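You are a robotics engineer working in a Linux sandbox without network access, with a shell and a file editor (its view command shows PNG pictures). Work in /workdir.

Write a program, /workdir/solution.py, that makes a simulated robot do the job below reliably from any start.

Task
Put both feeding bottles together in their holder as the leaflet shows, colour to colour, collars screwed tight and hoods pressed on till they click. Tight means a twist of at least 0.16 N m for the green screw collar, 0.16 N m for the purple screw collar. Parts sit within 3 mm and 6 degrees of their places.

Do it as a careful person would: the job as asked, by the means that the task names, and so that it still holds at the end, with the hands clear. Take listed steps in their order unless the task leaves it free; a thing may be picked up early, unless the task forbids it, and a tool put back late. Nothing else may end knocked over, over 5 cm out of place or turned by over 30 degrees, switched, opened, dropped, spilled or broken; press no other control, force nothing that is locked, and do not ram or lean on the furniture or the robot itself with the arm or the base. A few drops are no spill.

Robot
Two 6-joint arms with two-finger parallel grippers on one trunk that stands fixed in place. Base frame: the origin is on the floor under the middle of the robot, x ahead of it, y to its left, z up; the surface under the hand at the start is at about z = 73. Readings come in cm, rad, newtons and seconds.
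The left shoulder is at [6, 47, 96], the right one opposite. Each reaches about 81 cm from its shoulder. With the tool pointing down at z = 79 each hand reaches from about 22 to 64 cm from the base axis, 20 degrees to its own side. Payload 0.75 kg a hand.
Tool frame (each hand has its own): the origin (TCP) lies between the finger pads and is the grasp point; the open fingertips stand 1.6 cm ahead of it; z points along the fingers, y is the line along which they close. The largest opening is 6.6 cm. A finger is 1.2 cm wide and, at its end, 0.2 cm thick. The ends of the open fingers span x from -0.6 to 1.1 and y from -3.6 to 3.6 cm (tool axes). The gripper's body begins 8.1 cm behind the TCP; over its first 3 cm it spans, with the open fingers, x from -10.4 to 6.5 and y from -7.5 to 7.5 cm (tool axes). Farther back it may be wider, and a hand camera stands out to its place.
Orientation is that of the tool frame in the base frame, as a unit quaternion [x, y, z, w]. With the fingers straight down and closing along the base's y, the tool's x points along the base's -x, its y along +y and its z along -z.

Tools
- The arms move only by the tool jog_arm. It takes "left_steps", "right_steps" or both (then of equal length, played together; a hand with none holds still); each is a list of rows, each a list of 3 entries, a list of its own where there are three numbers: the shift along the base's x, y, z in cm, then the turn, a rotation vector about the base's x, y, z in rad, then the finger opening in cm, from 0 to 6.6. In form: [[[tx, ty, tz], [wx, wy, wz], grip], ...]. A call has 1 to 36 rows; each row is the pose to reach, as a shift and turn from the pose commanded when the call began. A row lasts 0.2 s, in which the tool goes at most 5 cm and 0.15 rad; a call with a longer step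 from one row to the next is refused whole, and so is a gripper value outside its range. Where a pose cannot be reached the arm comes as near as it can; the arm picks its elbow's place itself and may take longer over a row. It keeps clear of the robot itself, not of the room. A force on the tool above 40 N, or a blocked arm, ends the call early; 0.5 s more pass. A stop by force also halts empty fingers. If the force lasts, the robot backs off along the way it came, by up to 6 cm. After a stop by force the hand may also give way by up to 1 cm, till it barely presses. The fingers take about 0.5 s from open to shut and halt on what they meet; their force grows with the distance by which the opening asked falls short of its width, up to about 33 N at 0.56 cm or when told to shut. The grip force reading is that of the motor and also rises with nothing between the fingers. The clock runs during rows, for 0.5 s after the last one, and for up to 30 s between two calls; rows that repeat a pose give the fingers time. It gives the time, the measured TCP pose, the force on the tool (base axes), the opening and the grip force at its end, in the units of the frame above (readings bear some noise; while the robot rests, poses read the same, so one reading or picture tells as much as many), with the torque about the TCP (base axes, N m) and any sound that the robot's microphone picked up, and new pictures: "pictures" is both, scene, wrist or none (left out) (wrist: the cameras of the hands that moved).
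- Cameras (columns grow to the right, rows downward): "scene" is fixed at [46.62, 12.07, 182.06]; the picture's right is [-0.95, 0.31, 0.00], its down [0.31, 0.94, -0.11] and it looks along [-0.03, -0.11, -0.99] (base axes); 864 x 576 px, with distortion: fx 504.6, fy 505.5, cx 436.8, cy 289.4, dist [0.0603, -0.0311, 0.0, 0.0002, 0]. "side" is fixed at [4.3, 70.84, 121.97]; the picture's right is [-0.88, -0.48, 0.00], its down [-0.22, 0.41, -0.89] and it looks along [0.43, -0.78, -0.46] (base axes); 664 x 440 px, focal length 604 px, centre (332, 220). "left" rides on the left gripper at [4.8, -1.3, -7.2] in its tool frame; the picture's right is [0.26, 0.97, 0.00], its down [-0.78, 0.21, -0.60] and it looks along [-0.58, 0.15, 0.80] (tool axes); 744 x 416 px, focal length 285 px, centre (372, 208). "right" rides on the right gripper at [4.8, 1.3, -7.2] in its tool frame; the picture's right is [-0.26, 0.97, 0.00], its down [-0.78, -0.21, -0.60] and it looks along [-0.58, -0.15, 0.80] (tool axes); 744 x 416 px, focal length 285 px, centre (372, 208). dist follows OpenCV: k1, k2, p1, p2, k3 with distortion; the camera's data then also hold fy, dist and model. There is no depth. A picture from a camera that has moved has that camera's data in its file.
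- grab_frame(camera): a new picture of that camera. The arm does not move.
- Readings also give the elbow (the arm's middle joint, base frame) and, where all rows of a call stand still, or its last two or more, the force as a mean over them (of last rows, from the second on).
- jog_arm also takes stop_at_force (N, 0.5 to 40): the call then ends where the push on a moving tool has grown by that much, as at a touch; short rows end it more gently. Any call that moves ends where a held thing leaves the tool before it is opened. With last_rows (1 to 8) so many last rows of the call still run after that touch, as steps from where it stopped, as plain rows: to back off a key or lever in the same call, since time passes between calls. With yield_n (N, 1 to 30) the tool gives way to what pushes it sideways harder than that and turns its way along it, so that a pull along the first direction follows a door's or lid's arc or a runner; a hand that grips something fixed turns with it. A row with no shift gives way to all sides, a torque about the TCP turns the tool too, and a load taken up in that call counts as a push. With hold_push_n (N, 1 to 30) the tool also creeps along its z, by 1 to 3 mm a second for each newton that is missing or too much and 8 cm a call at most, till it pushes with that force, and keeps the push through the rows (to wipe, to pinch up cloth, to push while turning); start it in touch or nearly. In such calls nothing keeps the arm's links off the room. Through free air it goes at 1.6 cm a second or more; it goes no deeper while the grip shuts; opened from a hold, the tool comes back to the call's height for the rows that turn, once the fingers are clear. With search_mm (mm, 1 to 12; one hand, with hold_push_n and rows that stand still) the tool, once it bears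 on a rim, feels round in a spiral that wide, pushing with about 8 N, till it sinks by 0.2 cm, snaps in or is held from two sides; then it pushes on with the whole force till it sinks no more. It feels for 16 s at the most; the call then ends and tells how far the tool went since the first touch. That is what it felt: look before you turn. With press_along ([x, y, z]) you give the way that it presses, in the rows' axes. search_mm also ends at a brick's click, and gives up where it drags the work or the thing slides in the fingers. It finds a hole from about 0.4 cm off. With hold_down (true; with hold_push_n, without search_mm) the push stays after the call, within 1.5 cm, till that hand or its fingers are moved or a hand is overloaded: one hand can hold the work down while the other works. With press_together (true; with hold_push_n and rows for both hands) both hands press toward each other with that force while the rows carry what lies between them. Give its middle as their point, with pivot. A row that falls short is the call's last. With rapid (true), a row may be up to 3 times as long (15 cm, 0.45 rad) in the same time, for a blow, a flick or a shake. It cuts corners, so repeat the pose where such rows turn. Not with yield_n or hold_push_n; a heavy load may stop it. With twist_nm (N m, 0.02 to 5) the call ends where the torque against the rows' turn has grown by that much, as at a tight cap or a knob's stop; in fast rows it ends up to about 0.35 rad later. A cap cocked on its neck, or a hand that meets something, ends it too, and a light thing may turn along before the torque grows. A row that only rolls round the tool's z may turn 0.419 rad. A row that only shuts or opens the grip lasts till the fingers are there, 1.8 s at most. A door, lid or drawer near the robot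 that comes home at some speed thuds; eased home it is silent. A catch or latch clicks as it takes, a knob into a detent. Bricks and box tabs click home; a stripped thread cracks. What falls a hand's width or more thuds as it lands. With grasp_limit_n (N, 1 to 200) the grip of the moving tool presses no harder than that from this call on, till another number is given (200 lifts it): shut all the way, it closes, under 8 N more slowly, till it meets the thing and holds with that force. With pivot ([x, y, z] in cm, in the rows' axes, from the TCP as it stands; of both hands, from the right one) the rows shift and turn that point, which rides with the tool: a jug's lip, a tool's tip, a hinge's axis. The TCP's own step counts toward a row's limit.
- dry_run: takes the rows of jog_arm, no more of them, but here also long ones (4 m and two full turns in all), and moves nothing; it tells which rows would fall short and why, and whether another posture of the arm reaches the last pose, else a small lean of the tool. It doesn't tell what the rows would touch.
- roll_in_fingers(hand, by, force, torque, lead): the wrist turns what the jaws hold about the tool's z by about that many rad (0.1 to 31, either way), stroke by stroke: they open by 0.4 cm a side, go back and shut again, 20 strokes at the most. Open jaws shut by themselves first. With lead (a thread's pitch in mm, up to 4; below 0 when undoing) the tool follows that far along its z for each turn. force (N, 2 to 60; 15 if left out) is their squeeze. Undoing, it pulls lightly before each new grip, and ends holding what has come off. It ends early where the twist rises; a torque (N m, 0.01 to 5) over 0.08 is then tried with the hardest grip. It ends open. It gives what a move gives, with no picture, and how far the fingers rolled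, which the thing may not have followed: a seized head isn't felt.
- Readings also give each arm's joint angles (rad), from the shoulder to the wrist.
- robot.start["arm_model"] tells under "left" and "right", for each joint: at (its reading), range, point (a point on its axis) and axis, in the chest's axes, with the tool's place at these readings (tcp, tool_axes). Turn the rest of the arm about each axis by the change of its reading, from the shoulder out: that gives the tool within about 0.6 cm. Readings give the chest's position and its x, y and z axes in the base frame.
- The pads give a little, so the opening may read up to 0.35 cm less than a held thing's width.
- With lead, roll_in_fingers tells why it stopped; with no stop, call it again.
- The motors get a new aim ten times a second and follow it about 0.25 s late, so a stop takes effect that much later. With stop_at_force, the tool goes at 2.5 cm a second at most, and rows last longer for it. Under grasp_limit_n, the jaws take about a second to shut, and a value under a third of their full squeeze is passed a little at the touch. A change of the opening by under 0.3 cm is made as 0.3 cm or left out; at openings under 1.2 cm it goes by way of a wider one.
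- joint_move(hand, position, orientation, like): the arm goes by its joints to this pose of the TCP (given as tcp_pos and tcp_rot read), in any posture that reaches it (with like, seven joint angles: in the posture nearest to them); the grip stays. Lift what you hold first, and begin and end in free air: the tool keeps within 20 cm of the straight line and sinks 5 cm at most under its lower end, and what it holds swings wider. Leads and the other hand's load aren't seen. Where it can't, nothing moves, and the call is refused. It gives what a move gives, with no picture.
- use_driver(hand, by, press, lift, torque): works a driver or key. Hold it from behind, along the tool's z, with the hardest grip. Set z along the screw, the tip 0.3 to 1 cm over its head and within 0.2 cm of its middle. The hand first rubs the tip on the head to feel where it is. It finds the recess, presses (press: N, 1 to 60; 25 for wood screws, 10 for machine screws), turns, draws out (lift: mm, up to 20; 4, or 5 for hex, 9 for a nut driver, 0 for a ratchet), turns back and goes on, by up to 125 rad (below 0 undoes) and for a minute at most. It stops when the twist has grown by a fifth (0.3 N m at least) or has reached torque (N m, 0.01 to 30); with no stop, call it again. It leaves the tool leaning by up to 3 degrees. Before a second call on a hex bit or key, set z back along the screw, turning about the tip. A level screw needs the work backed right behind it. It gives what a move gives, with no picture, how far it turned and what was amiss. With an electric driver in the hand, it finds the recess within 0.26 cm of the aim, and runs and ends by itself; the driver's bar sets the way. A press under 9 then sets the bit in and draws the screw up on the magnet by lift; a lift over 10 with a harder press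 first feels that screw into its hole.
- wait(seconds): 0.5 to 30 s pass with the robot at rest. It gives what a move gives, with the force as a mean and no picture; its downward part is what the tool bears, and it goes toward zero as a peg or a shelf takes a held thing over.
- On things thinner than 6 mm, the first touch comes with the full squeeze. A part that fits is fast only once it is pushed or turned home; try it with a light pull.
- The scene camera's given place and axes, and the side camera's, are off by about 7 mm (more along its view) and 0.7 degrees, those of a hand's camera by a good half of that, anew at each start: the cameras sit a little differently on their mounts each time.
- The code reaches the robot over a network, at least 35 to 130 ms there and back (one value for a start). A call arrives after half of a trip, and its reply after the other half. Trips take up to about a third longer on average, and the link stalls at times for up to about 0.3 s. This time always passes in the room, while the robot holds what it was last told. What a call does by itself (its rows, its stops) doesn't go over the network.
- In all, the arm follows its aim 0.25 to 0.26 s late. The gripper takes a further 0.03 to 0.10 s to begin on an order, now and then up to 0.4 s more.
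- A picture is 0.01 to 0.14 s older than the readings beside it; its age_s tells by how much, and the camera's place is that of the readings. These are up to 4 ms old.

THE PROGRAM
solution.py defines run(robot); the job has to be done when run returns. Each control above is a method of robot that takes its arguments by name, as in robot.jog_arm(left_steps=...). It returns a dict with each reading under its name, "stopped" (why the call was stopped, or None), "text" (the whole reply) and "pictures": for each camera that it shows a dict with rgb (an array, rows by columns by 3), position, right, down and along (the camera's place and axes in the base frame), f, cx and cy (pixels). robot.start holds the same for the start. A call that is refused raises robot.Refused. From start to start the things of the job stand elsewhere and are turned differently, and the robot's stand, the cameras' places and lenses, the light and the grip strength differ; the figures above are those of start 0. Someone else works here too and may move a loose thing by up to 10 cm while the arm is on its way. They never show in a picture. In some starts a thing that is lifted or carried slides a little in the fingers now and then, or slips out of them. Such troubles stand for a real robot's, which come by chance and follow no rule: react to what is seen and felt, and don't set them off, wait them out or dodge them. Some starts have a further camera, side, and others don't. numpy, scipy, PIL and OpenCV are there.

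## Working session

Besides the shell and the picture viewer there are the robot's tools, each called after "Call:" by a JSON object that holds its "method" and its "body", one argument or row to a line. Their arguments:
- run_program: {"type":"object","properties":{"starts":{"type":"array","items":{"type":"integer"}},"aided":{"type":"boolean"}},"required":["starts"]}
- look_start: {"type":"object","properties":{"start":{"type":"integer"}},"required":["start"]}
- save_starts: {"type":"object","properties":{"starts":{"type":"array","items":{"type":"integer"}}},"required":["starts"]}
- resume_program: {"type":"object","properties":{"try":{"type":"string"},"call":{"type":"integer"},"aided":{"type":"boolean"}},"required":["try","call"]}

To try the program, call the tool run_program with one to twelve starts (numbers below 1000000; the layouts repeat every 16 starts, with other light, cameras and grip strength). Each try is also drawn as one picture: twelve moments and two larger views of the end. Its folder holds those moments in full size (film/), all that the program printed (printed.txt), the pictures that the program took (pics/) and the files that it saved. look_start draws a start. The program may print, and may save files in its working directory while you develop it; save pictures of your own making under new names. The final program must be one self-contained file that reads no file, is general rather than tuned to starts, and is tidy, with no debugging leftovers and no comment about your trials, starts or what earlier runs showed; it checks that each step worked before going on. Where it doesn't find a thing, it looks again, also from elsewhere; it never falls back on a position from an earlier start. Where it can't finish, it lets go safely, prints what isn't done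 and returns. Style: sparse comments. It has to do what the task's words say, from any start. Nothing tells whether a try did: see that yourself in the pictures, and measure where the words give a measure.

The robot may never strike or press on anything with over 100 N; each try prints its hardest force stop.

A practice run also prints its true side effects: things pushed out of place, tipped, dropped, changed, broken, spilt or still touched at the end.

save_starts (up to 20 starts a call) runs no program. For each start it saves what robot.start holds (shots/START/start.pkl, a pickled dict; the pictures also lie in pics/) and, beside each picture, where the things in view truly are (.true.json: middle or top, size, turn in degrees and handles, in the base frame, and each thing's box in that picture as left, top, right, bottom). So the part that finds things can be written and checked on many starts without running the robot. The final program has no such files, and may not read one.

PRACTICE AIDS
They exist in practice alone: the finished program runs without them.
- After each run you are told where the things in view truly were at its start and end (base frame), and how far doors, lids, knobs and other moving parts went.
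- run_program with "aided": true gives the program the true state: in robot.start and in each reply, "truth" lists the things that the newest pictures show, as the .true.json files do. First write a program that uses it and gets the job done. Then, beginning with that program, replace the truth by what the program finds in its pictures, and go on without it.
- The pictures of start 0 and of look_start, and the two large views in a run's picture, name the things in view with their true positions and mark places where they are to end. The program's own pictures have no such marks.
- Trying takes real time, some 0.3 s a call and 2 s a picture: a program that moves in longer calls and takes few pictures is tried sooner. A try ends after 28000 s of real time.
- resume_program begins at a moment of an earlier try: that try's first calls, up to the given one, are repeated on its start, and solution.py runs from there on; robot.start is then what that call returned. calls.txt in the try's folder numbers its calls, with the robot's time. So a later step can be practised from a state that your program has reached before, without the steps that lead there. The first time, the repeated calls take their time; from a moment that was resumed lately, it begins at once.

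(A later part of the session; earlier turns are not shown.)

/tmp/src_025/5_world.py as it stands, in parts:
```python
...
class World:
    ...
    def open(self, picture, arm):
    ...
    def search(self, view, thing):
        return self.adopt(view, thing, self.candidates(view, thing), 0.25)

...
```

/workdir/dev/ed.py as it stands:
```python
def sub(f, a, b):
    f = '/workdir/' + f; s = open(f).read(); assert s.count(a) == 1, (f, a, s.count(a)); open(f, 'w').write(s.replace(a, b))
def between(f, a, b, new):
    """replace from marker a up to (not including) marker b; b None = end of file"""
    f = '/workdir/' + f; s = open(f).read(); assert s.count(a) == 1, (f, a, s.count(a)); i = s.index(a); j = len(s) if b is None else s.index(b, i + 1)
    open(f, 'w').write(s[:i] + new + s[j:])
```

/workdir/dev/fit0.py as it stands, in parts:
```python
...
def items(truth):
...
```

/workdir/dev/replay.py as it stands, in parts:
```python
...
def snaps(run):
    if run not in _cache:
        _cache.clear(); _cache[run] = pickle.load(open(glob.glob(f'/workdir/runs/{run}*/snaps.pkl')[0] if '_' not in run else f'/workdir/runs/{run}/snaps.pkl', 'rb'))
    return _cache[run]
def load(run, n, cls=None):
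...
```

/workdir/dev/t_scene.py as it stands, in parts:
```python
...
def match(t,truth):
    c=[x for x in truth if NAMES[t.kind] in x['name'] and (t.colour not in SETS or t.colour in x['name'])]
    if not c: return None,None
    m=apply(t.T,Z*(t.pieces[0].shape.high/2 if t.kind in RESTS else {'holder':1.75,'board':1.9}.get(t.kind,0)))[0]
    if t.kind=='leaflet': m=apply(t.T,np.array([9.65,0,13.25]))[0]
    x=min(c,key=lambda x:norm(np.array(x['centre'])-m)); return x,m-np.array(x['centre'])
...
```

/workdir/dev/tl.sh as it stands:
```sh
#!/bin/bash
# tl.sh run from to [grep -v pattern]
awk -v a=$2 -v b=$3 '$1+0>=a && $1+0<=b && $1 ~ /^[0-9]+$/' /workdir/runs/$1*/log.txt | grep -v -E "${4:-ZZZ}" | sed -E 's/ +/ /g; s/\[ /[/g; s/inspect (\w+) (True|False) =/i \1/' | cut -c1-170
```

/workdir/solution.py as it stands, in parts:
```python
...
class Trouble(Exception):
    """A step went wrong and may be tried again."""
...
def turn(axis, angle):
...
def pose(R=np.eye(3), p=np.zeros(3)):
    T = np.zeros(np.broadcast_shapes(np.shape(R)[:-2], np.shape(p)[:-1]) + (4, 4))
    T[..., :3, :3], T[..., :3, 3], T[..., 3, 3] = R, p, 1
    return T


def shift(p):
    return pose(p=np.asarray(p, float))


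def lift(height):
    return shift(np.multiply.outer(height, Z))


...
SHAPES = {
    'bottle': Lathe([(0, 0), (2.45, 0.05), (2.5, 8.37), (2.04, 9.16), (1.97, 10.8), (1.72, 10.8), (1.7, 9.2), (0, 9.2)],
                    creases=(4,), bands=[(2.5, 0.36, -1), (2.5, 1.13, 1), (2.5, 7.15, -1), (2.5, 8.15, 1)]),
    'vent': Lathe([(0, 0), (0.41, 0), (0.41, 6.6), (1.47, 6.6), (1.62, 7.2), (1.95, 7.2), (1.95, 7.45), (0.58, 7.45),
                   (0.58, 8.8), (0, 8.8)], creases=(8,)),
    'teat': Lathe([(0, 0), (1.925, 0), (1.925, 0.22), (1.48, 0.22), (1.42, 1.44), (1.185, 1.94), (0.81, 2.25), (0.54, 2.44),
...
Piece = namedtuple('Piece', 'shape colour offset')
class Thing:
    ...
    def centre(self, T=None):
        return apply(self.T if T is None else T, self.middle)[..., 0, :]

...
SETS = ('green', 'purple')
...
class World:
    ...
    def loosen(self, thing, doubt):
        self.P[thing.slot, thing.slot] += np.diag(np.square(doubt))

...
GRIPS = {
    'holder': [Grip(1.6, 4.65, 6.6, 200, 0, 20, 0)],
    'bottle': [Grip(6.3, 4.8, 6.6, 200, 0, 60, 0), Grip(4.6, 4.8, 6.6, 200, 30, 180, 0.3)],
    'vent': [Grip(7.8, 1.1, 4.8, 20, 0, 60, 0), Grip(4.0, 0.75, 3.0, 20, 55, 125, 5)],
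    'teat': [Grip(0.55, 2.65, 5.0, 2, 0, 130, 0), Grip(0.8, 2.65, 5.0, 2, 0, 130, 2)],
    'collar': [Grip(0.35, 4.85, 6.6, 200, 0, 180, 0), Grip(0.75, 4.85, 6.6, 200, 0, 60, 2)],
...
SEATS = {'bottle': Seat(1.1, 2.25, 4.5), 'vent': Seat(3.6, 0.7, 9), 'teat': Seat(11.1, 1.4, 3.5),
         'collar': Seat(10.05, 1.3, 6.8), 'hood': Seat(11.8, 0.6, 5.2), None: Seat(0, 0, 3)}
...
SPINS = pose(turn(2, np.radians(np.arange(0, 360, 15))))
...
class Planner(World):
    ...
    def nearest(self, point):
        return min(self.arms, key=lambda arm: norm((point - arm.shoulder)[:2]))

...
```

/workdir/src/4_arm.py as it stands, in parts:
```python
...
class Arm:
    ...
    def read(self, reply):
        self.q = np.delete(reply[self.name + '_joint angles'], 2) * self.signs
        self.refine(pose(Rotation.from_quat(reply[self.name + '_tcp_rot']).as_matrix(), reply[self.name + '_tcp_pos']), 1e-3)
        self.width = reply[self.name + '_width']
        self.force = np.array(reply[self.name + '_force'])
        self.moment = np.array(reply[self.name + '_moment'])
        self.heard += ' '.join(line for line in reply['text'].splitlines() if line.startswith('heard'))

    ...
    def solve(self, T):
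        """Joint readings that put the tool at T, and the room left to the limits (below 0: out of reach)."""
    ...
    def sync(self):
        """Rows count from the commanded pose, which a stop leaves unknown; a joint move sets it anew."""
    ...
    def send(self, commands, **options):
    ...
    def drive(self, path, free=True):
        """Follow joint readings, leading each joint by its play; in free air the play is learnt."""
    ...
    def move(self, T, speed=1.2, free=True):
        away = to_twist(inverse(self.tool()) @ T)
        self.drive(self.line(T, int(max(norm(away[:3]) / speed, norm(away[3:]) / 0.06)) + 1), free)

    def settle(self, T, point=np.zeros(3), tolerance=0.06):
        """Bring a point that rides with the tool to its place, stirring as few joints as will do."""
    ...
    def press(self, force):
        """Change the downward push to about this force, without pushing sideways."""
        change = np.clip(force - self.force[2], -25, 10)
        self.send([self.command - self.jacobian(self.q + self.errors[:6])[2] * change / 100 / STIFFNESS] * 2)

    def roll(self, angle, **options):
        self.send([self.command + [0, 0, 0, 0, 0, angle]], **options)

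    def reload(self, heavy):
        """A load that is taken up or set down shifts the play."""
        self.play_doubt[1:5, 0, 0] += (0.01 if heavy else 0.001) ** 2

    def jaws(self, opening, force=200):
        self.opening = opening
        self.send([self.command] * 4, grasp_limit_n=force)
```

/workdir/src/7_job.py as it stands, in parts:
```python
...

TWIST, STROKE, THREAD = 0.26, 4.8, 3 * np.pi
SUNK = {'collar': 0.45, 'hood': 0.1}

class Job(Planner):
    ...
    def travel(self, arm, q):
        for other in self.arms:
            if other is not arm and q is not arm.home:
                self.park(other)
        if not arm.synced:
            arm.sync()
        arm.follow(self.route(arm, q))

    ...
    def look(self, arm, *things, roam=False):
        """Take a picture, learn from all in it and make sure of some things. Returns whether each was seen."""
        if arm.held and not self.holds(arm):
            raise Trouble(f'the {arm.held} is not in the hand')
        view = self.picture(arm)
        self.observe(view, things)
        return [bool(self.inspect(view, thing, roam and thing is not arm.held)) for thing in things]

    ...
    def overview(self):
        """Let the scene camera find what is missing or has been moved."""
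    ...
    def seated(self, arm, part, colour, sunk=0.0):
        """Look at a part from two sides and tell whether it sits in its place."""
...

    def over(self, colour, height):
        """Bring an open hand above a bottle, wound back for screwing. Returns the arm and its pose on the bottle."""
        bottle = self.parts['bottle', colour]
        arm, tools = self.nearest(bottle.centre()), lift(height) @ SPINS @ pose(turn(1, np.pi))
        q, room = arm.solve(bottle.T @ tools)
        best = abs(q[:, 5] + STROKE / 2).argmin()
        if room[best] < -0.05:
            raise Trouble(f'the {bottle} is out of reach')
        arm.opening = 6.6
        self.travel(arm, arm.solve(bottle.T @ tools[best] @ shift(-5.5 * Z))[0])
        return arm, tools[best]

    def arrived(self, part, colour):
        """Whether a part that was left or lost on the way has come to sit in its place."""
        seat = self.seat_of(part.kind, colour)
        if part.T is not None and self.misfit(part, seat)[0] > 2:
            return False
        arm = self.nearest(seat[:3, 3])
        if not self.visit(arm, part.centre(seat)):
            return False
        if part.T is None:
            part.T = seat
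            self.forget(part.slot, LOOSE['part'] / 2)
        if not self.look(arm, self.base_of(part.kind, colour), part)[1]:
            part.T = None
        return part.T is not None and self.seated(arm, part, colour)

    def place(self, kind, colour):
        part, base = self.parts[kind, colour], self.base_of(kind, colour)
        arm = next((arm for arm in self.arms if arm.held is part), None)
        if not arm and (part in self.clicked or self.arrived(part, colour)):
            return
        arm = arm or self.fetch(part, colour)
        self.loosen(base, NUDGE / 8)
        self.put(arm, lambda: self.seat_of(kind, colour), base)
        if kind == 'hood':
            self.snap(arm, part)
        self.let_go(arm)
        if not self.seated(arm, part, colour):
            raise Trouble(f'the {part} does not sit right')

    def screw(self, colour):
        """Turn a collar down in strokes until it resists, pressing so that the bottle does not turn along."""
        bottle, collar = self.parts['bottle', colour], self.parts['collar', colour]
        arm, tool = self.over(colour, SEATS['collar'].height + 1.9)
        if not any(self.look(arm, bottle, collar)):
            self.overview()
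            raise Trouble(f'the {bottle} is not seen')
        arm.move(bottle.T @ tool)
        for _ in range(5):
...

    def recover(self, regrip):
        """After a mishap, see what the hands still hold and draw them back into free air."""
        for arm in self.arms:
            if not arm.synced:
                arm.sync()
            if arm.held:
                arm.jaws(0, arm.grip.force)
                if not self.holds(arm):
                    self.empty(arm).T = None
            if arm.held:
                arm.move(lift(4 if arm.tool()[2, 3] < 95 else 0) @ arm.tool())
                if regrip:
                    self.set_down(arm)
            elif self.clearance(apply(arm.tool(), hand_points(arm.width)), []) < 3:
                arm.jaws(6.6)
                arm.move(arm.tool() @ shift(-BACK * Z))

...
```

View /workdir/runs/026_start0/film.png

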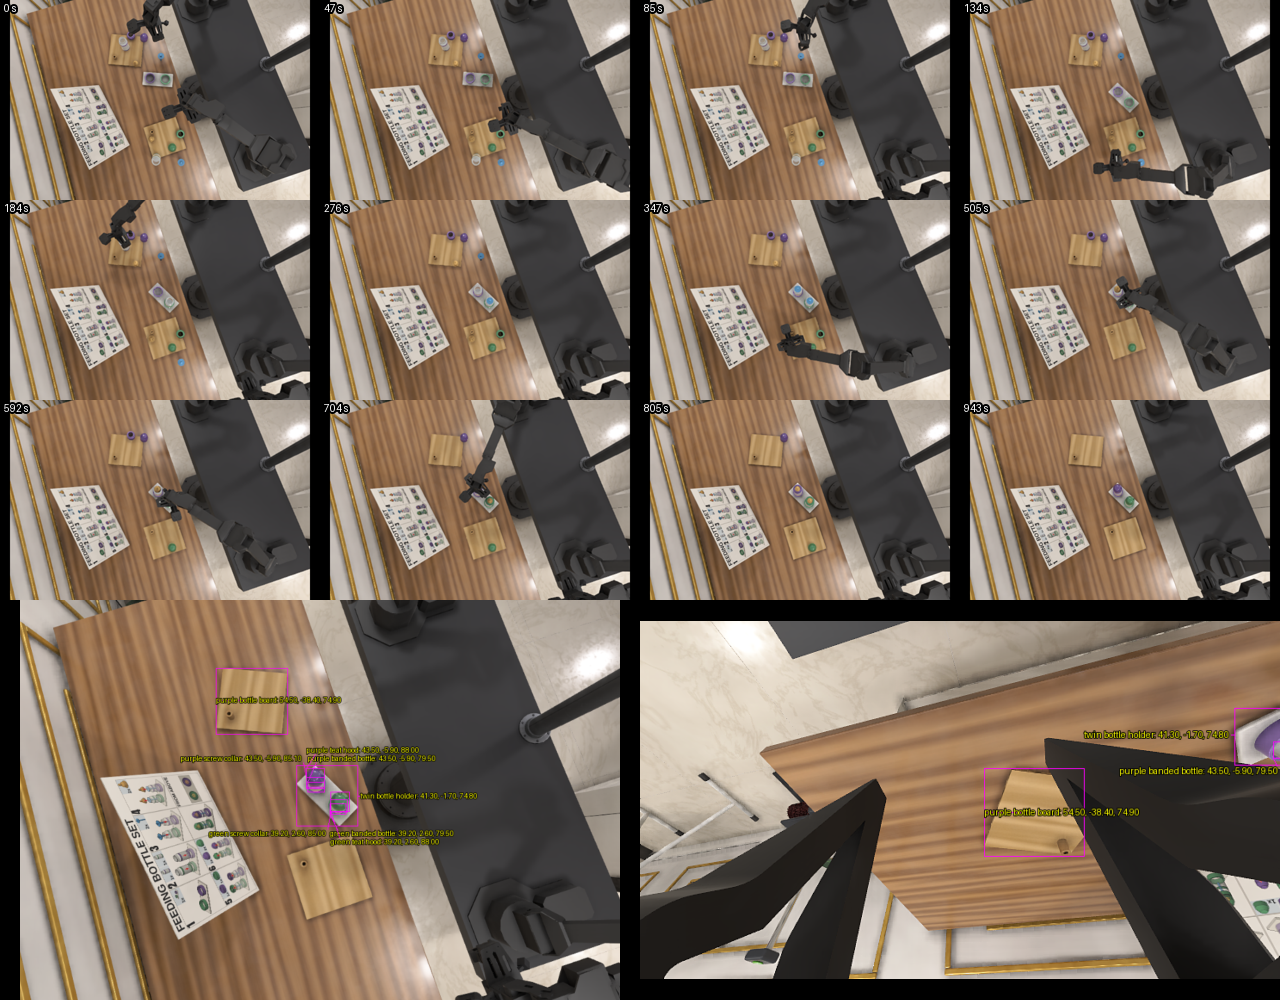

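```bash
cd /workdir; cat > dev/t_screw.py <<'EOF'
import pickle, sys, re, numpy as np
for run in sys.argv[1:]:
    print('==', run)
    S = pickle.load(open(f'/workdir/runs/{run}/snaps.pkl', 'rb')); L = open(f'/workdir/runs/{run}/log.txt').read().splitlines()
    T = {s['n']: s['truth'] for s in S}; on = False; col = None
    for l in L:
        m = re.match(r'\s*(\d+) +(.*)', l)
        if not m: continue
        n, t = int(m[1]), re.sub(' +', ' ', m[2])
        if t.startswith('> screw'): on = True; col = t.split()[2]; print(n, t)
        elif t.startswith('> place'): on = False
        if not on: continue
        if t.startswith('pic'):
            f = lambda k: next((f"{x['centre'][2]} {x.get('turn', x.get('turned'))}" for x in T[n] if col in x['name'] and k in x['name']), '-')
            print(n, '   collar', f('collar'), ' bottle', f('banded'))
        elif re.match('STOP|TROU', t) or t.startswith('roll') and 'w4' in t: print(n, re.sub(r'at \[.*?\]', '', t).replace('the torque grew by the amount asked; the commanded pose is now the measured one', '')[:120])
EOF
python3 -c "
import pickle; S=pickle.load(open('/workdir/runs/026_start0/snaps.pkl','rb')); print(S[-1]['truth'][0])"; python3 dev/t_screw.py 026_start15 026_start0 026_start9
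```

```text
{'name': 'twin bottle holder', 'centre': [41.3, -1.7, 74.8], 'size': [19.0, 8.5, 3.5], 'yaw': -63.0, 'tilt': 0, 'foot_top_z': [73.0, 76.5]}
== 026_start15
294 > screw green
297    collar 85.5 None  bottle 79.5 None
299    collar 85.5 None  bottle 79.5 None
306 roll L 4.80 = w4.8  F[ 0.2 0. 21.2] M[-0.21 -0.11 0.09] q5 2.26 lag 11
310    collar 85.2 None  bottle 79.5 None
316 roll L 4.80 = w4.82  F[ 3.6 -5.3 23. ] M[-0.09 0.01 0.24] q5 2.25 lag 15
320    collar 85.0 None  bottle 79.5 None
326 roll L 4.80 = w4.82  F[ 2.2 -4.8 17.7] M[-0.11 -0.09 0.3 ] q5 2.25 lag 18
330    collar 85.0 None  bottle 79.5 None
341 roll L 4.80 = w4.8  F[ 1. -2.9 25.3] M[ 0.02 -0.15 0.27] q5 2.25 lag 19
345    collar 85.0 None  bottle 79.5 None
351 roll L 4.80 = w4.82  F[ 4.3 -4.7 21.8] M[0.08 0.02 0.17] q5 2.25 lag 17
354 TROUBLE the green collar is not screwed down
356 > screw green
358    collar 85.0 None  bottle 79.5 None
360    collar 85.0 None  bottle 79.5 None
369 roll L 4.80 = w4.76  F[ 5.4 -7.5 15.5] M[-0.23 -0.19 0.26] q5 2.51 lag 11
373    collar 85.0 None  bottle 79.5 None
379 STOPPED stopped in row 22 (left hand):  [0.05, -0.1, -0.07] [-0.02, -0.03, 0.01]
383    collar 85.0 None  bottle 79.5 None
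385    collar 85.0 None  bottle 79.5 None
422 > screw purple
425    collar 85.5 None  bottle 79.5 None
427    collar 85.5 None  bottle 79.5 None
435 roll R 4.80 = w4.88  F[-0.7 -0.3 19.7] M[0.23 0.01 0.05] q5 2.47 lag 13
439    collar 85.2 None  bottle 79.5 None
450 roll R 4.80 = w4.88  F[ 3.6 5.5 22.5] M[0.01 0.09 0.12] q5 2.46 lag 15
454    collar 85.0 None  bottle 79.5 None
461 roll R 4.80 = w4.82  F[ 2.9 3.2 24.4] M[0.21 0.04 0.25] q5 2.48 lag 14
465    collar 85.0 None  bottle 79.5 None
472 roll R 4.80 = w4.8  F[ 1.5 0.8 21. ] M[ 0.22 -0.08 0.21] q5 2.46 lag 18
476    collar 85.0 None  bottle 79.5 None
482 STOPPED stopped in row 22 (right hand):  [-0.04, -0.04, -0.01] [-0.06, 0.16, -0.09]
486    collar 85.0 None  bottle 79.5 None
488    collar 85.0 None  bottle 79.5 None
== 026_start0
348 > screw green
351    collar 85.5 None  bottle 79.5 None
353    collar 85.5 None  bottle 79.5 None
358 roll L 4.80 = w4.88  F[ 1.5 -3.6 22. ] M[0.1 0.05 0.07] q5 2.38 lag 9
362    collar 85.2 None  bottle 79.5 None
368 roll L 4.80 = w4.88  F[ 2.1 -5. 23.3] M[ 0.01 -0.04 0.22] q5 2.37 lag 16
372    collar 85.0 None  bottle 79.5 None
382 roll L 4.80 = w4.88  F[-2.8 1.3 22.3] M[-0.16 -0.11 0.27] q5 2.37 lag 19
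386    collar 85.0 None  bottle 79.5 None
394 roll L 4.80 = w4.84  F[-0.1 -0.4 20.3] M[-0.15 -0.09 0.3 ] q5 2.38 lag 16
398    collar 85.0 None  bottle 79.5 None
404 STOPPED stopped in row 3 (left hand):  [0.03, 0.0, -0.06] [0.03, -0.01, -0.04]
408    collar 85.0 None  bottle 79.5 None
410    collar 85.0 None  bottle 79.5 None
440 > screw purple
442    collar 85.5 None  bottle 79.5 None
444    collar 85.5 None  bottle 79.5 None
449 roll R 4.80 = w4.8  F[-0.8 -1.8 21.6] M[ 0.24 -0.08 0.08] q5 2.26 lag 17
453    collar 85.2 None  bottle 79.5 None
465 roll R 4.80 = w4.68  F[ 2.8 4.4 15.4] M[ 0.16 -0.18 0.19] q5 2.20 lag 34
469    collar 85.1 None  bottle 79.5 None
480 STOPPED stopped in row 11 (right hand):  [-0.01, -0.01, 0.0] [-0.11, 0.01, -0.1]
484    collar 85.1 None  bottle 79.5 None
486    collar 85.1 None  bottle 79.5 None
== 026_start9
419 > screw green
422    collar 85.5 None  bottle 79.5 None
424    collar 85.5 None  bottle 79.5 None
434 roll L 4.80 = w4.8  F[ 2.6 -4.1 19.5] M[-0.04 0.02 0.06] q5 2.42 lag 13
438    collar 85.2 None  bottle 79.5 None
447 roll L 4.80 = w4.8  F[ 2.2 -3.4 16.9] M[ 0.03 -0.12 0.23] q5 2.41 lag 12
451    collar 85.0 None  bottle 79.5 None
460 roll L 4.80 = w4.8  F[ 0.8 -2.2 20.3] M[ 0.02 -0.04 0.24] q5 2.41 lag 14
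464    collar 85.0 None  bottle 79.5 None
474 roll L 4.80 = w4.8  F[ 2.4 -3.6 19.3] M[-0.09 -0.04 0.26] q5 2.41 lag 18
478    collar 85.0 None  bottle 79.5 None
483 roll L 4.80 = w4.8  F[ 3.7 -6.9 20.4] M[ 0.12 -0.02 0.26] q5 2.41 lag 16
486 TROUBLE the green collar is not screwed down
488 > screw green
490    collar 85.0 None  bottle 79.5 None
492    collar 85.0 None  bottle 79.5 None
500 STOPPED stopped in row 18 (left hand):  [0.04, 0.02, -0.05] [0.02, -0.01, 0.03]
504    collar 85.0 None  bottle 79.5 None
506    collar 85.0 None  bottle 79.5 None
552 > screw purple
554    collar 85.5 None  bottle 79.5 None
556    collar 85.5 None  bottle 79.5 None
567 roll R 4.80 = w4.8  F[ 3.7 3.8 19.6] M[0. 0.06 0.11] q5 2.47 lag 12
571    collar 85.2 None  bottle 79.5 None
577 roll R 4.80 = w4.8  F[ 2. 3. 20.3] M[0. 0.02 0.22] q5 2.48 lag 8
581    collar 85.0 None  bottle 79.5 None
594 roll R 4.80 = w4.8  F[ 2. 2.9 17.3] M[ 0.08 -0.24 0.19] q5 2.46 lag 15
598    collar 85.0 None  bottle 79.5 None
605 STOPPED stopped in row 3 (right hand):  [0.03, 0.01, -0.01] [0.0, 0.09, -0.07]
609    collar 85.0 None  bottle 79.5 None
611    collar 85.0 None  bottle 79.5 None
```

```bash
cd /workdir; sed -i "s/x.get('turn', x.get('turned'))/x['yaw']/" dev/t_screw.py; python3 dev/t_screw.py 026_start15 026_start0 026_start9 | grep -E "==|screw|collar [0-9]" | uniq -f1 | paste -sd' ' | sed -E 's/ +/ /g; s/(==|[0-9]+ > screw)/\n\1/g; s/collar //g; s/bottle 79.5/b/g'; dev/tl.sh 026_start0 440 487 "pic" | cut -c1-150
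```

```text
== 026_start15 
294 > screw green 297 85.5 125.0 b -71.0 310 85.2 -150.0 b -75.0 320 85.0 -65.0 b -93.0 330 85.0 31.0 b 8.0 345 85.0 120.0 b 97.0 354 TROUBLE the green is not screwed down 
356 > screw green 358 85.0 -151.0 b -168.0 373 85.0 -56.0 b -73.0 383 85.0 164.0 b 148.0 
422 > screw purple 425 85.5 112.0 b -29.0 439 85.2 -163.0 b -32.0 454 85.0 -78.0 b -51.0 465 85.0 8.0 b 40.0 476 85.0 98.0 b 131.0 486 85.0 -48.0 b -15.0 
== 026_start0 
348 > screw green 351 85.5 23.0 b 13.0 362 85.2 109.0 b 11.0 372 85.0 -164.0 b -3.0 386 85.0 -75.0 b 87.0 398 85.0 7.0 b 169.0 408 85.0 -3.0 b 160.0 
440 > screw purple 442 85.5 -91.0 b 85.0 453 85.2 -3.0 b 85.0 469 85.1 87.0 b -22.0 484 85.1 17.0 b -29.0 
== 026_start9 
419 > screw green 422 85.5 129.0 b 41.0 438 85.2 -144.0 b 38.0 451 85.0 -51.0 b 25.0 464 85.0 41.0 b 126.0 478 85.0 132.0 b -143.0 486 TROUBLE the green is not screwed down 
488 > screw green 490 85.0 -138.0 b -52.0 504 85.0 93.0 b 179.0 
552 > screw purple 554 85.5 82.0 b 169.0 571 85.2 167.0 b 166.0 581 85.0 -105.0 b 144.0 598 85.0 -13.0 b -106.0 609 85.0 -21.0 b -114.0
440 i pbot True 0.63/0.29 tw[0.93 0.76 -2.41] at [43.23 -5.86 74.11] tilt 0.1 true [43.5, -5.9, 79.5] 0 err [-2.68 0.48 0.1 ]
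440 i pcol True 0.74/0.81 tw[-0.31 0.02 0.24] at [43.24 -5.81 84.24] tilt 1.4 true [43.5, -5.9, 85.5] 0 err [-2.87 0.77 0.68]
440 misfit pcol = (0.03 0.08 0.03) 
440 misfit pcol = (0.03 0.02 0.00) 
440 < seated R pcol purple = True 
440 > screw purple
441 travel R = [43.2 -5.68 91.69] q[0.85 0.78 0.84 -0.03 1.48 -2.52] miss [5.28 -7.17 8.96 -8.58 -12.26 0.54]
442 i pbot True 0.53/0.30 tw[-0.26 0.01 -1.25] at [43.23 -5.86 74.11] tilt 0.1 true [43.5, -5.9, 79.5] 0 err [-2.69 0.46 0.08]
442 i pcol True 0.66/0.87 tw[-0.07 -0.21 0.55] at [43.23 -5.82 84.19] tilt 0.1 true [43.5, -5.9, 85.5] 0 err [-2.74 0.76 0.15]
443 move R = miss [-0.67 -0.06 -0.58 -0.18 -0.18 0.21] F2
444 i pbot True 0.47/0.30 tw[-0.26 0.12 -1.46] at [43.24 -5.86 74.1 ] tilt 0.1 true [43.5, -5.9, 79.5] 0 err [-2.63 0.46 0.01]
444 i pcol True 0.57/0.76 tw[-0.15 -0.1 0.19] at [43.22 -5.83 84.22] tilt 0.1 true [43.5, -5.9, 85.5] 0 err [-2.77 0.69 0.43]
444 settle R = miss [-0.55 0.32 -0.39 -0.2 -0.14 0.25] F2
445 jaws R 0 = w4.84 at [43.16 -5.89 85.93] F[-2.6 -3.6 2. ] M[0.12 -0.17 -0.02] q5 -2.53 lag 0
446 press R 24 = w4.84 at [43.19 -5.89 85.88] F[-2.2 0.5 17.5] M[0.06 0. -0.08] q5 -2.53 lag 1
447 press R 24 = w4.84 at [43.16 -5.92 85.86] F[-2.5 -2.3 21.9] M[0.15 -0.1 -0.1 ] q5 -2.53 lag 2
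448 press R 24 = w4.84 at [43.17 -5.91 85.84] F[-3.6 -2.9 23.9] M[0.16 -0.04 0.04] q5 -2.53 lag 3
449 roll R 4.80 = w4.8 at [43.24 -5.98 85.48] F[-0.8 -1.8 21.6] M[0.24 -0.08 0.08] q5 2.26 lag 17
450 jaws R 6.60 = w6.59 at [43.18 -5.95 85.56] F[-0.8 0.3 0.3] M[0.02 -0.06 -0.02] q5 2.26 lag 13
452 roll R -4.79 = w6.59 at [43.41 -5.71 86.02] F[4.2 6.4 -1.3] M[0. 0.05 -0.02] q5 -2.46 lag -55
453 i pbot True 0.46/0.31 tw[-0.05 -0.29 -1.1 ] at [43.24 -5.87 74.1 ] tilt 0.1 true [43.5, -6.0, 79.5] 0 err [-2.58 1.42 -0.03]
453 i pcol True 0.66/0.76 tw[0.3 -0.42 -2.07] at [43.23 -5.85 84. ] tilt 0.1 true [43.5, -6.0, 85.2] 0 err [-2.64 1.46 1.26]
460 settle R = miss [0.92 0.29 1.5 -0.15 -1.1 -0.01] F-0
461 jaws R 0 = w4.84 at [43.35 -5.84 85.96] F[-2.5 -2.7 2.3] M[0.09 -0.01 0.03] q5 -2.52 lag -45
462 press R 24 = w4.84 at [43.37 -5.86 85.91] F[0.6 1.5 14.5] M[-0.06 0.12 0.02] q5 -2.52 lag -44
463 press R 24 = w4.84 at [43.37 -5.87 85.88] F[-2.8 -2.6 22.8] M[0.19 -0.03 -0.03] q5 -2.52 lag -45
464 press R 24 = w4.84 at [43.4 -5.85 85.86] F[-0.5 1.1 25.7] M[0.02 0.08 -0.04] q5 -2.52 lag -45
465 roll R 4.80 = w4.68 at [43.15 -5.91 84.24] F[2.8 4.4 15.4] M[0.16 -0.18 0.19] q5 2.20 lag 34
466 jaws R 6.60 = w6.59 at [43.11 -5.91 84.29] F[-1. -0.7 -0.6] M[0.02 -0.05 0.02] q5 2.21 lag 30
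468 roll R -4.71 = w6.59 at [43.06 -6.22 84.3 ] F[4.5 5.2 -0.6] M[-0.02 0.03 -0.06] q5 -2.39 lag -84
469 i pbot True 0.34/0.30 tw[-1.01 -0.6 -0.87] at [43.23 -5.87 74.1 ] tilt 0.1 true [43.4, -6.0, 79.5] 0 err [-1.68 1.33 0.01]
469 i pcol True 0.50/0.65 tw[-0.58 -0.39 -1.42] at [43.21 -5.88 83.89] tilt 0.1 true [43.4, -6.0, 85.1] 0 err [-1.85 1.22 1.19]
475 settle R = miss [0.07 -0.66 0.54 -0.5 -0.78 -0.26] F0
476 jaws R 0 = w4.84 at [43.26 -5.9 85.65] F[-2.8 -3.7 -0.5] M[-0.05 -0.01 -0.01] q5 -2.51 lag -73
477 press R 24 = w4.84 at [43.3 -5.9 85.63] F[-0.5 -0.7 13.3] M[-0.2 0.09 0. ] q5 -2.51 lag -73
478 press R 24 = w4.84 at [43.34 -5.87 85.59] F[-2.2 -2.8 23. ] M[0.08 -0.1 0.04] q5 -2.51 lag -74
479 press R 24 = w4.84 at [43.35 -5.86 85.59] F[0.8 0.2 26.3] M[-0.09 0.11 0.07] q5 -2.51 lag -74
480 STOPPED stopped in row 11 (right hand): the torque grew by the amount asked; the commanded pose is now the measured one [-0.01, -0.01, 0.0] [-0.11
481 jaws R 6.60 = w6.55 at [43.52 -6.08 84.45] F[3.5 4.4 0.3] M[-0.01 0.05 -0.02] q5 -1.31 lag 2
483 move R = miss [0.2 3.17 22.4 7.5 5.53 2.35] F-2
483 > seated R pcol purple 0.45
484 i pbot 0.60/0.14 tw[0.35 -0.54 -1.06] at [43.24 -5.87 74.1 ] tilt 0.1 true [43.5, -5.9, 79.5] 0 err [-2.63 0.33 0. ]
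484 i pcol True 0.65/0.73 tw[0.36 -0.47 -0.45] at [43.22 -5.88 83.79] tilt 0.8 true [43.5, -5.9, 85.1] 0 err [-2.66 0.04 0.17]
485 travel R = [43.52 -11.51 96.53] q[0.65 0.59 1.05 0.3 1.49 -1.5 ] miss [-6.99 -6.78 7.42 16.4 -5.25 -8.42]
486 i pbot True 0.52/0.28 tw[-0.07 0.73 -1.42] at [43.24 -5.88 74.1 ] tilt 0.1 true [43.5, -5.9, 79.5] 0 err [-2.62 0.32 -0.01]
486 i pcol True 0.75/0.77 tw[0.18 -0.26 0.49] at [43.23 -5.88 83.8 ] tilt 1.0 true [43.5, -5.9, 85.1] 0 err [-2.59 -0. 0.24]
486 misfit pcol = (0.04 0.10 0.02) 
486 misfit pcol = (0.01 0.02 0.00) 
486 < seated R pcol purple 0.45 = True 
486 > place hood green
486 > arrived ghoo green
486 misfit ghoo = (26.85 -12.10 0.00) 
486 < arrived ghoo green = False 
487 travel R = [23.61 -46.32 105.28] q[0.06 -0.66 2.17 -0.03 1.55 0.05] miss [61.81 -5.8 -33.54 -28.39 46.25 50.14]
```

```bash
cd /workdir; python3 - <<'EOF'
import re
for run in ('15','0','9'):
    L=[re.sub(' +',' ',l) for l in open(f'runs/026_start{run}/log.txt')]
    print('==',run); out=''
    for i,l in enumerate(L):
        m=re.search(r'(jaws|press|roll) (\w) ([-\d.]+) = w([\d.]+) at \[ ?(\S+) +(\S+) +([\d.]+) ?\] F\[ ?(\S+) +(\S+) +([-\d.]+) ?\] M\[ ?(\S+) +(\S+) +([-\d.]+)',l)
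        if not m or float(m[7])<84 or not 4.6<float(m[4])<5 or 'roll' in l and m[3]!='4.80': continue
        if m[1]=='jaws': out+=f'\n{l.split()[0]} {m[2]} z{m[7]}'
        else: out+=f' | {m[1][0]} z{m[7]} F{float(m[10]):.0f}'+(f' M{m[13]}' if m[1]=='roll' else '')
    print(out)
EOF
sed -n 445,450p runs/026_start0/calls.txt | cut -c1-250
```

```text
== 15

151 L z87.08
182 R z87.26
250 R z86.76
302 L z86.19 | p z86.09 F9 | p z86.07 F18 | p z86.05 F23 | r z85.71 F21 M0.09
312 L z85.94 | p z85.91 F10 | p z85.89 F18 | p z85.88 F27 | r z85.52 F23 M0.24
322 L z85.63 | p z85.59 F9 | p z85.58 F17 | p z85.55 F24 | r z84.69 F18 M0.3
337 L z85.76 | p z85.7 F9 | p z85.67 F18 | p z85.62 F28 | r z85.3 F25 M0.27
347 L z85.6 | p z85.58 F8 | p z85.55 F18 | p z85.53 F27 | r z84.66 F22 M0.17
365 L z85.63 | p z85.5 F8 | p z85.48 F16 | p z85.45 F26 | r z84.23 F16 M0.26
375 L z85.7 | p z85.67 F9 | p z85.64 F19 | p z85.3 F25
431 R z86. | p z85.91 F7 | p z85.91 F19 | p z85.9 F23 | r z85.64 F20 M0.05
446 R z85.82 | p z85.81 F9 | p z85.83 F18 | p z85.82 F23 | r z85.48 F22 M0.12
457 R z85.44 | p z85.45 F16 | p z85.43 F23 | p z85.43 F26 | r z85.17 F24 M0.25
468 R z85.5 | p z85.47 F8 | p z85.47 F16 | p z85.41 F27 | r z84.72 F21 M0.21
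478 R z85.67 | p z85.64 F11 | p z85.64 F21 | p z85.03 F25 | p z88.18 F7 | p z88.11 F13 | p z88.05 F18 | p z88.1 F7 | p z88. F13 | p z87.98 F17 | p z87.91 F21
== 0

164 L z87.02
204 R z86.99
261 L z87.06
313 R z87.17
354 L z86.03 | p z86.05 F16 | p z86.02 F25 | p z86.01 F25 | r z85.66 F22 M0.07
364 L z85.89 | p z85.85 F7 | p z85.8 F21 | p z85.79 F24 | r z85.55 F23 M0.22
378 L z85.68 | p z85.64 F10 | p z85.63 F17 | p z85.55 F26 | r z85.12 F22 M0.27
390 L z85.6 | p z85.54 F6 | p z85.51 F16 | p z85.01 F24 | r z84.47 F20 M0.3
400 L z85.43 | p z85.4 F15 | p z85.33 F24 | p z84.27 F27
445 R z85.93 | p z85.88 F18 | p z85.86 F22 | p z85.84 F24 | r z85.48 F22 M0.08
461 R z85.96 | p z85.91 F14 | p z85.88 F23 | p z85.86 F26 | r z84.24 F15 M0.19
476 R z85.65 | p z85.63 F13 | p z85.59 F23 | p z85.59 F26 | p z88.06 F5 | p z88.02 F12 | p z87.96 F17 | p z87.85 F23 | p z88.01 F10 | p z87.99 F10 | p z87.79 F18 | p z87.62 F21
== 9

268 L z87.2
304 R z87.39
340 L z86.88
374 R z87.24
430 L z86.01 | p z85.97 F9 | p z85.95 F18 | p z85.91 F24 | r z85.38 F20 M0.06
443 L z85.72 | p z85.67 F15 | p z85.61 F23 | p z85.56 F22 | r z84.67 F17 M0.23
456 L z85.53 | p z85.5 F13 | p z85.48 F24 | p z85.47 F24 | r z84.81 F20 M0.24
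470 L z85.59 | p z85.55 F7 | p z85.53 F17 | p z85.49 F24 | r z84.48 F19 M0.26
479 L z85.76 | p z85.75 F4 | p z85.71 F17 | p z85.14 F24 | r z84.48 F20 M0.26
496 L z85.47 | p z85.45 F15 | p z85.42 F24 | p z84.5 F24
563 R z86.11 | p z86.09 F8 | p z86.07 F19 | p z86.05 F24 | r z85.42 F20 M0.11
573 R z85.78 | p z85.75 F17 | p z85.74 F24 | p z85.73 F22 | r z85.18 F20 M0.22
590 R z85.53 | p z85.47 F6 | p z85.44 F17 | p z85.29 F23 | r z84.56 F17 M0.19
601 R z85.55 | p z85.52 F15 | p z85.21 F23 | p z84.31 F27 | p z88.14 F6 | p z88.09 F13 | p z88.05 F15 | p z87.87 F24 | p z88.37 F8 | p z88.33 F14 | p z88.25 F17 | p z88.22 F21 | p z87.97 F25
445 721.8 s jog_arm
446 722.8 s jog_arm
447 723.8 s jog_arm
448 724.8 s jog_arm
449 732.6 s jog_arm
450 734.9 s jog_arm
```

```bash
cd /workdir
cat > dev/resume.py <<'EOF'

def restore(robot, run_name, n):
    class Stub: start = pickle.load(open('/workdir/shots/0/start.pkl', 'rb'))
    s = next(s for s in pickle.load(open(f'/workdir/runs/{run_name}/snaps.pkl', 'rb')) if s['n'] == n)
    sends = [x for x in pickle.load(open(f'/workdir/runs/{run_name}/sends.pkl', 'rb')) if x['n'] < n]
    w = Job(Stub); w.robot = robot; by = {t.slot.start: t for t in w.things}; w.things = []
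    for slot, T, pieces in s['things']:
        t = by[slot]; t.T = T; t.pieces = [Piece(SHAPES[k], c, o) for k, c, o in pieces]; w.things.append(t)
    for kind in ('vent', 'teat'):
        a, b = (w.parts[kind, c] for c in SETS)
        if a in w.things and b not in w.things: w.parts[kind, SETS[0]], w.parts[kind, SETS[1]] = b, a
    for a, d in zip(w.arms, s['arms']):
        a.robot = robot; a.errors, a.mount = d['errors'], d['mount']; a.read(robot.start); a.anchor = a.command = a.q; a.held = by.get(d['held'])
        a.opening = 0 if a.held else a.width
        if a.held: a.grip = GRIPS[a.held.kind][0]
        mine = [x for x in sends if x['arm'] == a.name]
        if mine: a.play = mine[-1]['play']
    names = {None: None, 'left': w.arms[0], 'right': w.arms[1]}
    w.P, w.scene_errors, w.table = s['P'].copy(), s['scene'], s['table']; w.balances = {names[k]: list(v) for k, v in s['balances'].items()}
    w.mounted = [by[k] for k in s.get('mounted', [])]; STATE['n'] = n - 1
    for a in w.arms: a.sync()
    return w
def _run(robot):
    job = restore(robot, RUN_NAME, RUN_CALL); L, R = job.arms
    exec(RUN_CODE, {**globals(), **locals()})
EOF
cat > dev/resume.sh <<'EOF'
#!/bin/bash
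cd /workdir; cat src/[0-9]*.py dev/debug.py dev/resume.py > solution.py
printf "RUN_NAME, RUN_CALL, RUN_CODE = '%s', %s, '''%s'''\n" "$1" "$2" "$3" >> solution.py
python3 -m py_compile solution.py && rm -rf __pycache__ && echo resume at $(($2 - 1))
EOF
chmod +x dev/resume.sh; PYTHONPATH=dev python3 - <<'EOF'
from ed import *
between('src/4_arm.py', "    def roll(self", "    def reload(", '''    def roll(self, angle, pivot, **options):
        """Turn about a line along the fingers, keeping up the present push."""
        turns = pose(turn(2, np.linspace(0, angle, int(abs(angle) / 0.134) + 2)))
        path = np.unwrap(self.solve(self.tool() @ shift(pivot) @ turns @ shift(-pivot))[0], axis=0)
        self.send(self.command + path[1:] - path[0], **options)

''')
sub('src/7_job.py', "TWIST, STROKE, THREAD = 0.26, 4.8, 3 * np.pi\n", "TWIST, STROKE, THREAD = 0.22, 4.8, 3 * np.pi\nTIPS = np.array([0.25, 0, 1.6])\n")
between('src/7_job.py', "    def over(self", "    def arrived(", '''    def over(self, part, colour, opening):
        """Bring a hand straight above a part on a bottle, wound back. Returns the arm and its pose by height."""
        bottle = self.parts['bottle', colour]
        arm, tools = self.nearest(bottle.centre()), SPINS @ pose(turn(1, np.pi)) @ shift(-TIPS)
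        q, room = arm.solve(bottle.T @ lift(SEATS['hood'].height + 4.5) @ tools)
        best = abs(q[:, 5] + STROKE / 2).argmin()
        if room[best] < -0.05:
            raise Trouble(f'the {bottle} is out of reach')
        arm.opening = opening
        self.travel(arm, arm.solve(lift(3) @ arm.tool(q[best]))[0])
        if not any(self.look(arm, bottle, part)):
            self.overview()
            raise Trouble(f'the {part} is not seen on its bottle')
        return arm, lambda height: bottle.T @ lift(height) @ tools[best]

''')
between('src/7_job.py', "    def screw(self", "    def recover(", '''    def stroke(self, arm, collar):
        """Press on the collar's shoulder, so that the bottle stays, and turn. Returns whether the collar resisted."""
        arm.press(6)
        arm.jaws(0)
        if abs(arm.width - 4.05) > 0.35:
            raise Trouble(f'the grip on the {collar} is wrong')
        for _ in range(3):
            arm.press(31)
        try:
            arm.roll(STROKE, TIPS, twist_nm=TWIST)
        except Trouble as stop:
            if 'torque grew' not in str(stop):
                raise
            return True
        arm.press(3)
        return False

    def screw(self, colour):
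        """Turn a collar down in strokes until it has resisted twice at the end of its thread."""
        bottle, collar = self.parts['bottle', colour], self.parts['collar', colour]
        arm, tool = self.over(collar, colour, 4.6)
        before = False
        for _ in range(6):
            shoulder = SEATS['collar'].height + 1.9 - SUNK['collar'] * min(self.turned[colour] / THREAD, 1)
            arm.move(tool(shoulder + 1))
            self.loosen(collar, [0.02, 0.02, 0.2, 0, 0, 0])
            self.look(arm, bottle, collar)
            arm.settle(tool(shoulder + 1), TIPS, 0.08)
            start = arm.q
            arm.move(tool(shoulder - 0.1), speed=0.3, free=False)
            resists = self.stroke(arm, collar)
            angle = arm.q[5] - start[5]
            self.turned[colour] += angle
            arm.jaws(4.6)
            arm.move(lift(1.5) @ arm.tool(), free=False)
            if before and resists and angle < 1 and self.turned[colour] > THREAD - 1:
                arm.move(lift(4) @ arm.tool())
                if self.seated(arm, collar, colour, SUNK['collar']):
                    return
                break
            before = resists
            arm.roll(-angle, TIPS)
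        raise Trouble(f'the {collar} is not screwed down')

    def snap(self, arm, hood, forces):
        """Press on a hood harder and harder until it clicks."""
        arm.heard, rest = '', arm.q
        for force in forces:
            arm.press(force)
            if 'snap' in arm.heard or 'click' in arm.heard:
                self.clicked.add(hood)
                break
        arm.drive([rest], free=False)

    def press_home(self, colour):
        """Where a hood has not clicked yet, press on its dome with the fingertips."""
        hood, top = self.parts['hood', colour], SEATS['hood'].height + 4.2
        if hood not in self.clicked:
            arm, tool = self.over(hood, colour, 2.0)
            arm.move(tool(top + 0.8))
            arm.settle(tool(top + 0.8), TIPS, 0.08)
            arm.move(tool(top - 0.2), speed=0.3, free=False)
            self.snap(arm, hood, (6, 12, 18, 24, 29, 33, 35, 35))
            arm.move(lift(4) @ arm.tool())
        if hood not in self.clicked:
            raise Trouble(f'the {hood} does not click')

''')
sub('src/7_job.py', "self.snap(arm, part)", "self.snap(arm, part, (6, 12, 17, 21))")
EOF
dev/resume.sh 026_start0 440 'job.look(R); job.screw("purple")'
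```

```text
resume at 439
```

Call:
{"method": "resume_program", "body": {
  "try": "026_start0",
  "call": 439,
  "aided": true
}}

```text
start 0: the program ran to its end; ended at 808 s after 59 calls; force stops 0; side effects: none; picture: runs/027_start0/film.png
truly, at the start (base frame, cm): twin bottle holder middle [41.1, -13.9, 74.8], turned -23.0 degrees; green banded bottle middle [56.8, 31.3, 79.2], turned 62.0 degrees; blue vent tube middle [43.9, 36.9, 77.4], turned 20.0 degrees; amber teat middle [56.2, 20.0, 75.8], turned 104.0 degrees; purple banded bottle middle [54.0, -40.2, 79.2], turned 28.0 degrees; blue vent tube middle [35.1, -25.4, 77.4], turned -7.0 degrees; amber teat middle [51.3, -28.0, 75.8], turned 159.0 degrees; green screw collar middle [38.7, 22.6, 75.1], turned 10.0 degrees; green teat hood middle [46.0, 28.5, 75.9], turned -90.0 degrees; purple screw collar middle [48.5, -46.1, 75.1], turned -119.0 degrees; purple teat hood middle [40.8, -42.3, 75.6], turned 108.0 degrees; purple bottle board middle [54.4, -38.4, 74.9], turned -113.0 degrees; green bottle board middle [48.5, 22.0, 74.9], turned -90.0 degrees
truly, at the end (base frame, cm): twin bottle holder middle [41.3, -1.7, 74.8], turned -63.0 degrees; green banded bottle middle [39.1, 2.6, 79.5], turned 160.0 degrees; blue vent tube middle [39.1, 2.6, 82.1], turned 150.0 degrees; amber teat middle [39.1, 2.5, 87.2], turned -112.0 degrees; purple banded bottle middle [43.5, -5.9, 79.5], turned 64.0 degrees; blue vent tube middle [43.5, -5.8, 82.1], turned -30.0 degrees; amber teat middle [43.5, -5.8, 87.2], turned -101.0 degrees; green screw collar middle [39.1, 2.6, 85.0], turned -3.0 degrees; green teat hood middle [46.0, 28.5, 75.9], turned -90.0 degrees;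 purple screw collar middle [43.5, -5.9, 85.0], turned 75.0 degrees; purple teat hood middle [40.8, -42.3, 75.6], turned 108.0 degrees; green bottle board middle [48.5, 22.0, 74.9], turned -90.0 degrees; purple bottle board middle [54.4, -38.4, 74.9], turned -113.0 degrees; feeding bottle leaflet middle [83.1, 0.3, 86.3], turned -80.0 degrees
```

```bash
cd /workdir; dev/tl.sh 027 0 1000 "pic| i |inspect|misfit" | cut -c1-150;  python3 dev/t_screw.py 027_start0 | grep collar
```

```text
442 > screw purple
443 travel R = [42.92 -5.76 95.21] q[0.85 0.77 0.74 -0.03 1.59 -2.51] miss [4.24 -8.27 8.77 -4.7 -9.73 7.01]
445 move R = miss [-0.87 -0.64 0.32 -0.05 -0.01 -0.22] F2
446 settle R 0.08 = miss [-0.55 -0.13 0.29 -0.04 -0.03 -0.24] F2
447 move R = miss [1.41 0.28 2.64 0.13 -0.32 0.08] F8
448 press R 6 = w4.6 at [43.09 -5.87 87.83] F[-1.6 -1.6 3.7] M[-0.01 0.01 -0.03] q5 -2.53 lag -4
449 jaws R 0 = w4.02 at [43.13 -5.86 87.83] F[1. 2.1 5.4] M[-0.07 0.15 -0.02] q5 -2.52 lag -4
450 press R 31 = w4.02 at [43.15 -5.87 87.81] F[-2.5 -1.9 15.5] M[0.12 -0.01 -0.07] q5 -2.52 lag -4
451 press R 31 = w4.02 at [43.17 -5.88 87.77] F[1.1 2.4 28.1] M[-0.08 0.1 -0.05] q5 -2.52 lag -4
452 press R 31 = w4.02 at [43.18 -5.89 87.76] F[0.1 1.6 32.3] M[-0.16 0.03 -0.05] q5 -2.52 lag -4
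453 roll R 4.80 = w4.02 at [43.31 -5.94 87.55] F[-2. -0.6 27.2] M[0.16 -0.01 0.1 ] q5 2.26 lag 9
454 press R 3 = w4.02 at [43.26 -5.95 87.58] F[3.3 3.6 5.6] M[-0.13 0.13 0.01] q5 2.26 lag 8
455 jaws R 4.60 = w4.6 at [43.24 -6.07 87.68] F[-3.5 -2.1 0.1] M[0.06 0. 0.02] q5 2.26 lag 8
456 move R = miss [-0.94 -0.94 -2.14 -0.39 0.28 0.04] F-2
457 roll R -4.77 = w4.6 at [43.4 -6.07 89.38] F[5.2 5.9 0.3] M[-0.02 0.01 -0.05] q5 -2.50 lag -8
458 move R = miss [1.22 -0.58 0.86 0.16 0. 0.03] F1
467 settle R 0.08 = miss [0.03 -0.82 -1.26 -0.25 -0.02 0.05] F-0
468 move R = miss [0.7 0.01 2.63 -0.17 -0.09 0.04] F7
469 press R 6 = w4.6 at [43.11 -5.86 87.59] F[2.2 1.8 8.1] M[-0.21 -0.01 -0.06] q5 -2.52 lag -5
470 jaws R 0 = w4.02 at [43.08 -5.91 87.63] F[-2.6 -2.1 4.4] M[-0.07 -0.11 -0.03] q5 -2.52 lag -5
471 press R 31 = w4.02 at [43.09 -5.88 87.58] F[0.2 -0.4 18. ] M[-0.1 -0.03 -0.08] q5 -2.52 lag -4
472 press R 31 = w4.02 at [43.07 -5.87 87.57] F[-2. -2.6 26.6] M[0.05 -0.09 -0.06] q5 -2.52 lag -4
473 press R 31 = w4.02 at [43.1 -5.86 87.54] F[0.2 -0.6 34.2] M[0.02 -0.16 -0.04] q5 -2.52 lag -4
474 STOPPED stopped in row 36 (right hand): the torque grew by the amount asked; the commanded pose is now the measured one [0.0, 0.02, 0.0] [0.02, -0
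475 jaws R 4.60 = w4.64 at [43.24 -5.88 87.41] F[-1.3 -1.2 -1.1] M[0.02 -0.03 -0.03] q5 2.09 lag 3
476 move R = miss [3.2 3.01 11.39 0.88 -1.06 0.05] F-2
477 roll R -4.62 = w4.64 at [43.62 -5.46 90.54] F[5.6 6.6 -0.2] M[-0.03 0.09 -0.05] q5 -2.50 lag -15
478 move R = miss [4.77 1.24 13.17 -1.39 -1.25 0.1 ] F1
485 settle R 0.08 = miss [-0.74 0.25 0.21 -0.65 -0.43 -0.01] F-1
486 move R = miss [-0.51 0.58 2.95 -0.02 -0.59 -0.14] F10
487 press R 6 = w4.64 at [42.81 -5.9 87.42] F[-4.7 -6.1 0.3] M[0.03 0.01 -0.02] q5 -2.51 lag -21
488 jaws R 0 = w3.98 at [42.89 -5.83 87.42] F[1.5 1.5 6.9] M[-0.22 0.18 -0.05] q5 -2.51 lag -21
489 press R 31 = w3.98 at [42.91 -5.86 87.39] F[1.7 1.4 15.4] M[0.05 0.09 0.01] q5 -2.52 lag -16
490 press R 31 = w3.98 at [42.88 -5.95 87.33] F[0.5 0.5 24.6] M[0.05 -0.02 -0.03] q5 -2.52 lag -16
491 press R 31 = w4.02 at [42.92 -5.95 87.31] F[2.5 2.3 34.7] M[0.07 -0.07 -0.03] q5 -2.52 lag -16
492 STOPPED stopped in row 3 (right hand): the torque grew by the amount asked; the commanded pose is now the measured one [0.02, 0.0, 0.01] [-0.02, 0
493 jaws R 4.60 = w4.6 at [42.86 -5.86 87.4 ] F[2.1 3.2 2.1] M[-0.05 0.01 -0.04] q5 -2.26 lag 9
494 move R = miss [2.14 2.36 6.45 1.83 -1.83 0.1 ] F-1
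495 move R = miss [2.44 3.62 7.05 2.22 -1.73 -0.09] F-2
495 > seated R pcol purple 0.45
497 travel R = [46.27 -8.25 93.87] q[0.76 0.7 0.93 0.01 1.38 -2.35] miss [-8.2 -10.08 32.23 25.18 -29.45 -13.71]
498 < seated R pcol purple 0.45 = True 
498 END cpu 3.9350316069999995 robot time 807.6
444    collar 85.5 -91.0  bottle 79.5 85.0
446    collar 85.5 -91.0  bottle 79.5 85.0
459    collar 85.2 -5.0  bottle 79.5 83.0
479    collar 85.0 90.0  bottle 79.5 79.0
496    collar 85.0 75.0  bottle 79.5 64.0
498    collar 85.0 75.0  bottle 79.5 64.0
```

```bash
cd /workdir; dev/resume.sh 026_start0 440 '
job.look(R); job.screw("purple")
collar = job.parts["collar", "purple"]
arm, tool = job.over(collar, "purple", 4.6); sh = 11.5
arm.move(tool(sh + 1)); arm.settle(tool(sh + 1), TIPS, 0.08); arm.move(tool(sh - .1), speed=.3, free=False)
arm.press(6); arm.jaws(0)
def ang():
    job.picture(arm); t = {x["name"]: x["yaw"] for x in STATE["truth"]}; return t.get("purple screw collar"), t.get("purple banded bottle")
for F in (3, 10, 20, 33):
    for _ in range(3): arm.press(F)
    for k in range(2):
        arm.roll(0.3, TIPS); say("EXP", F, arm.force[2], arm.moment[2], ang())
for k in range(4):
    arm.press(33); arm.roll(-0.15, TIPS); say("EXP back", arm.force[2], arm.moment[2], ang())
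for k in range(8):
    arm.press(33); arm.roll(0.12, TIPS); say("EXP", arm.force[2], arm.moment[2], ang())
arm.press(3); arm.jaws(4.6); arm.move(lift(5) @ arm.tool())
'
```

```text
resume at 439
```

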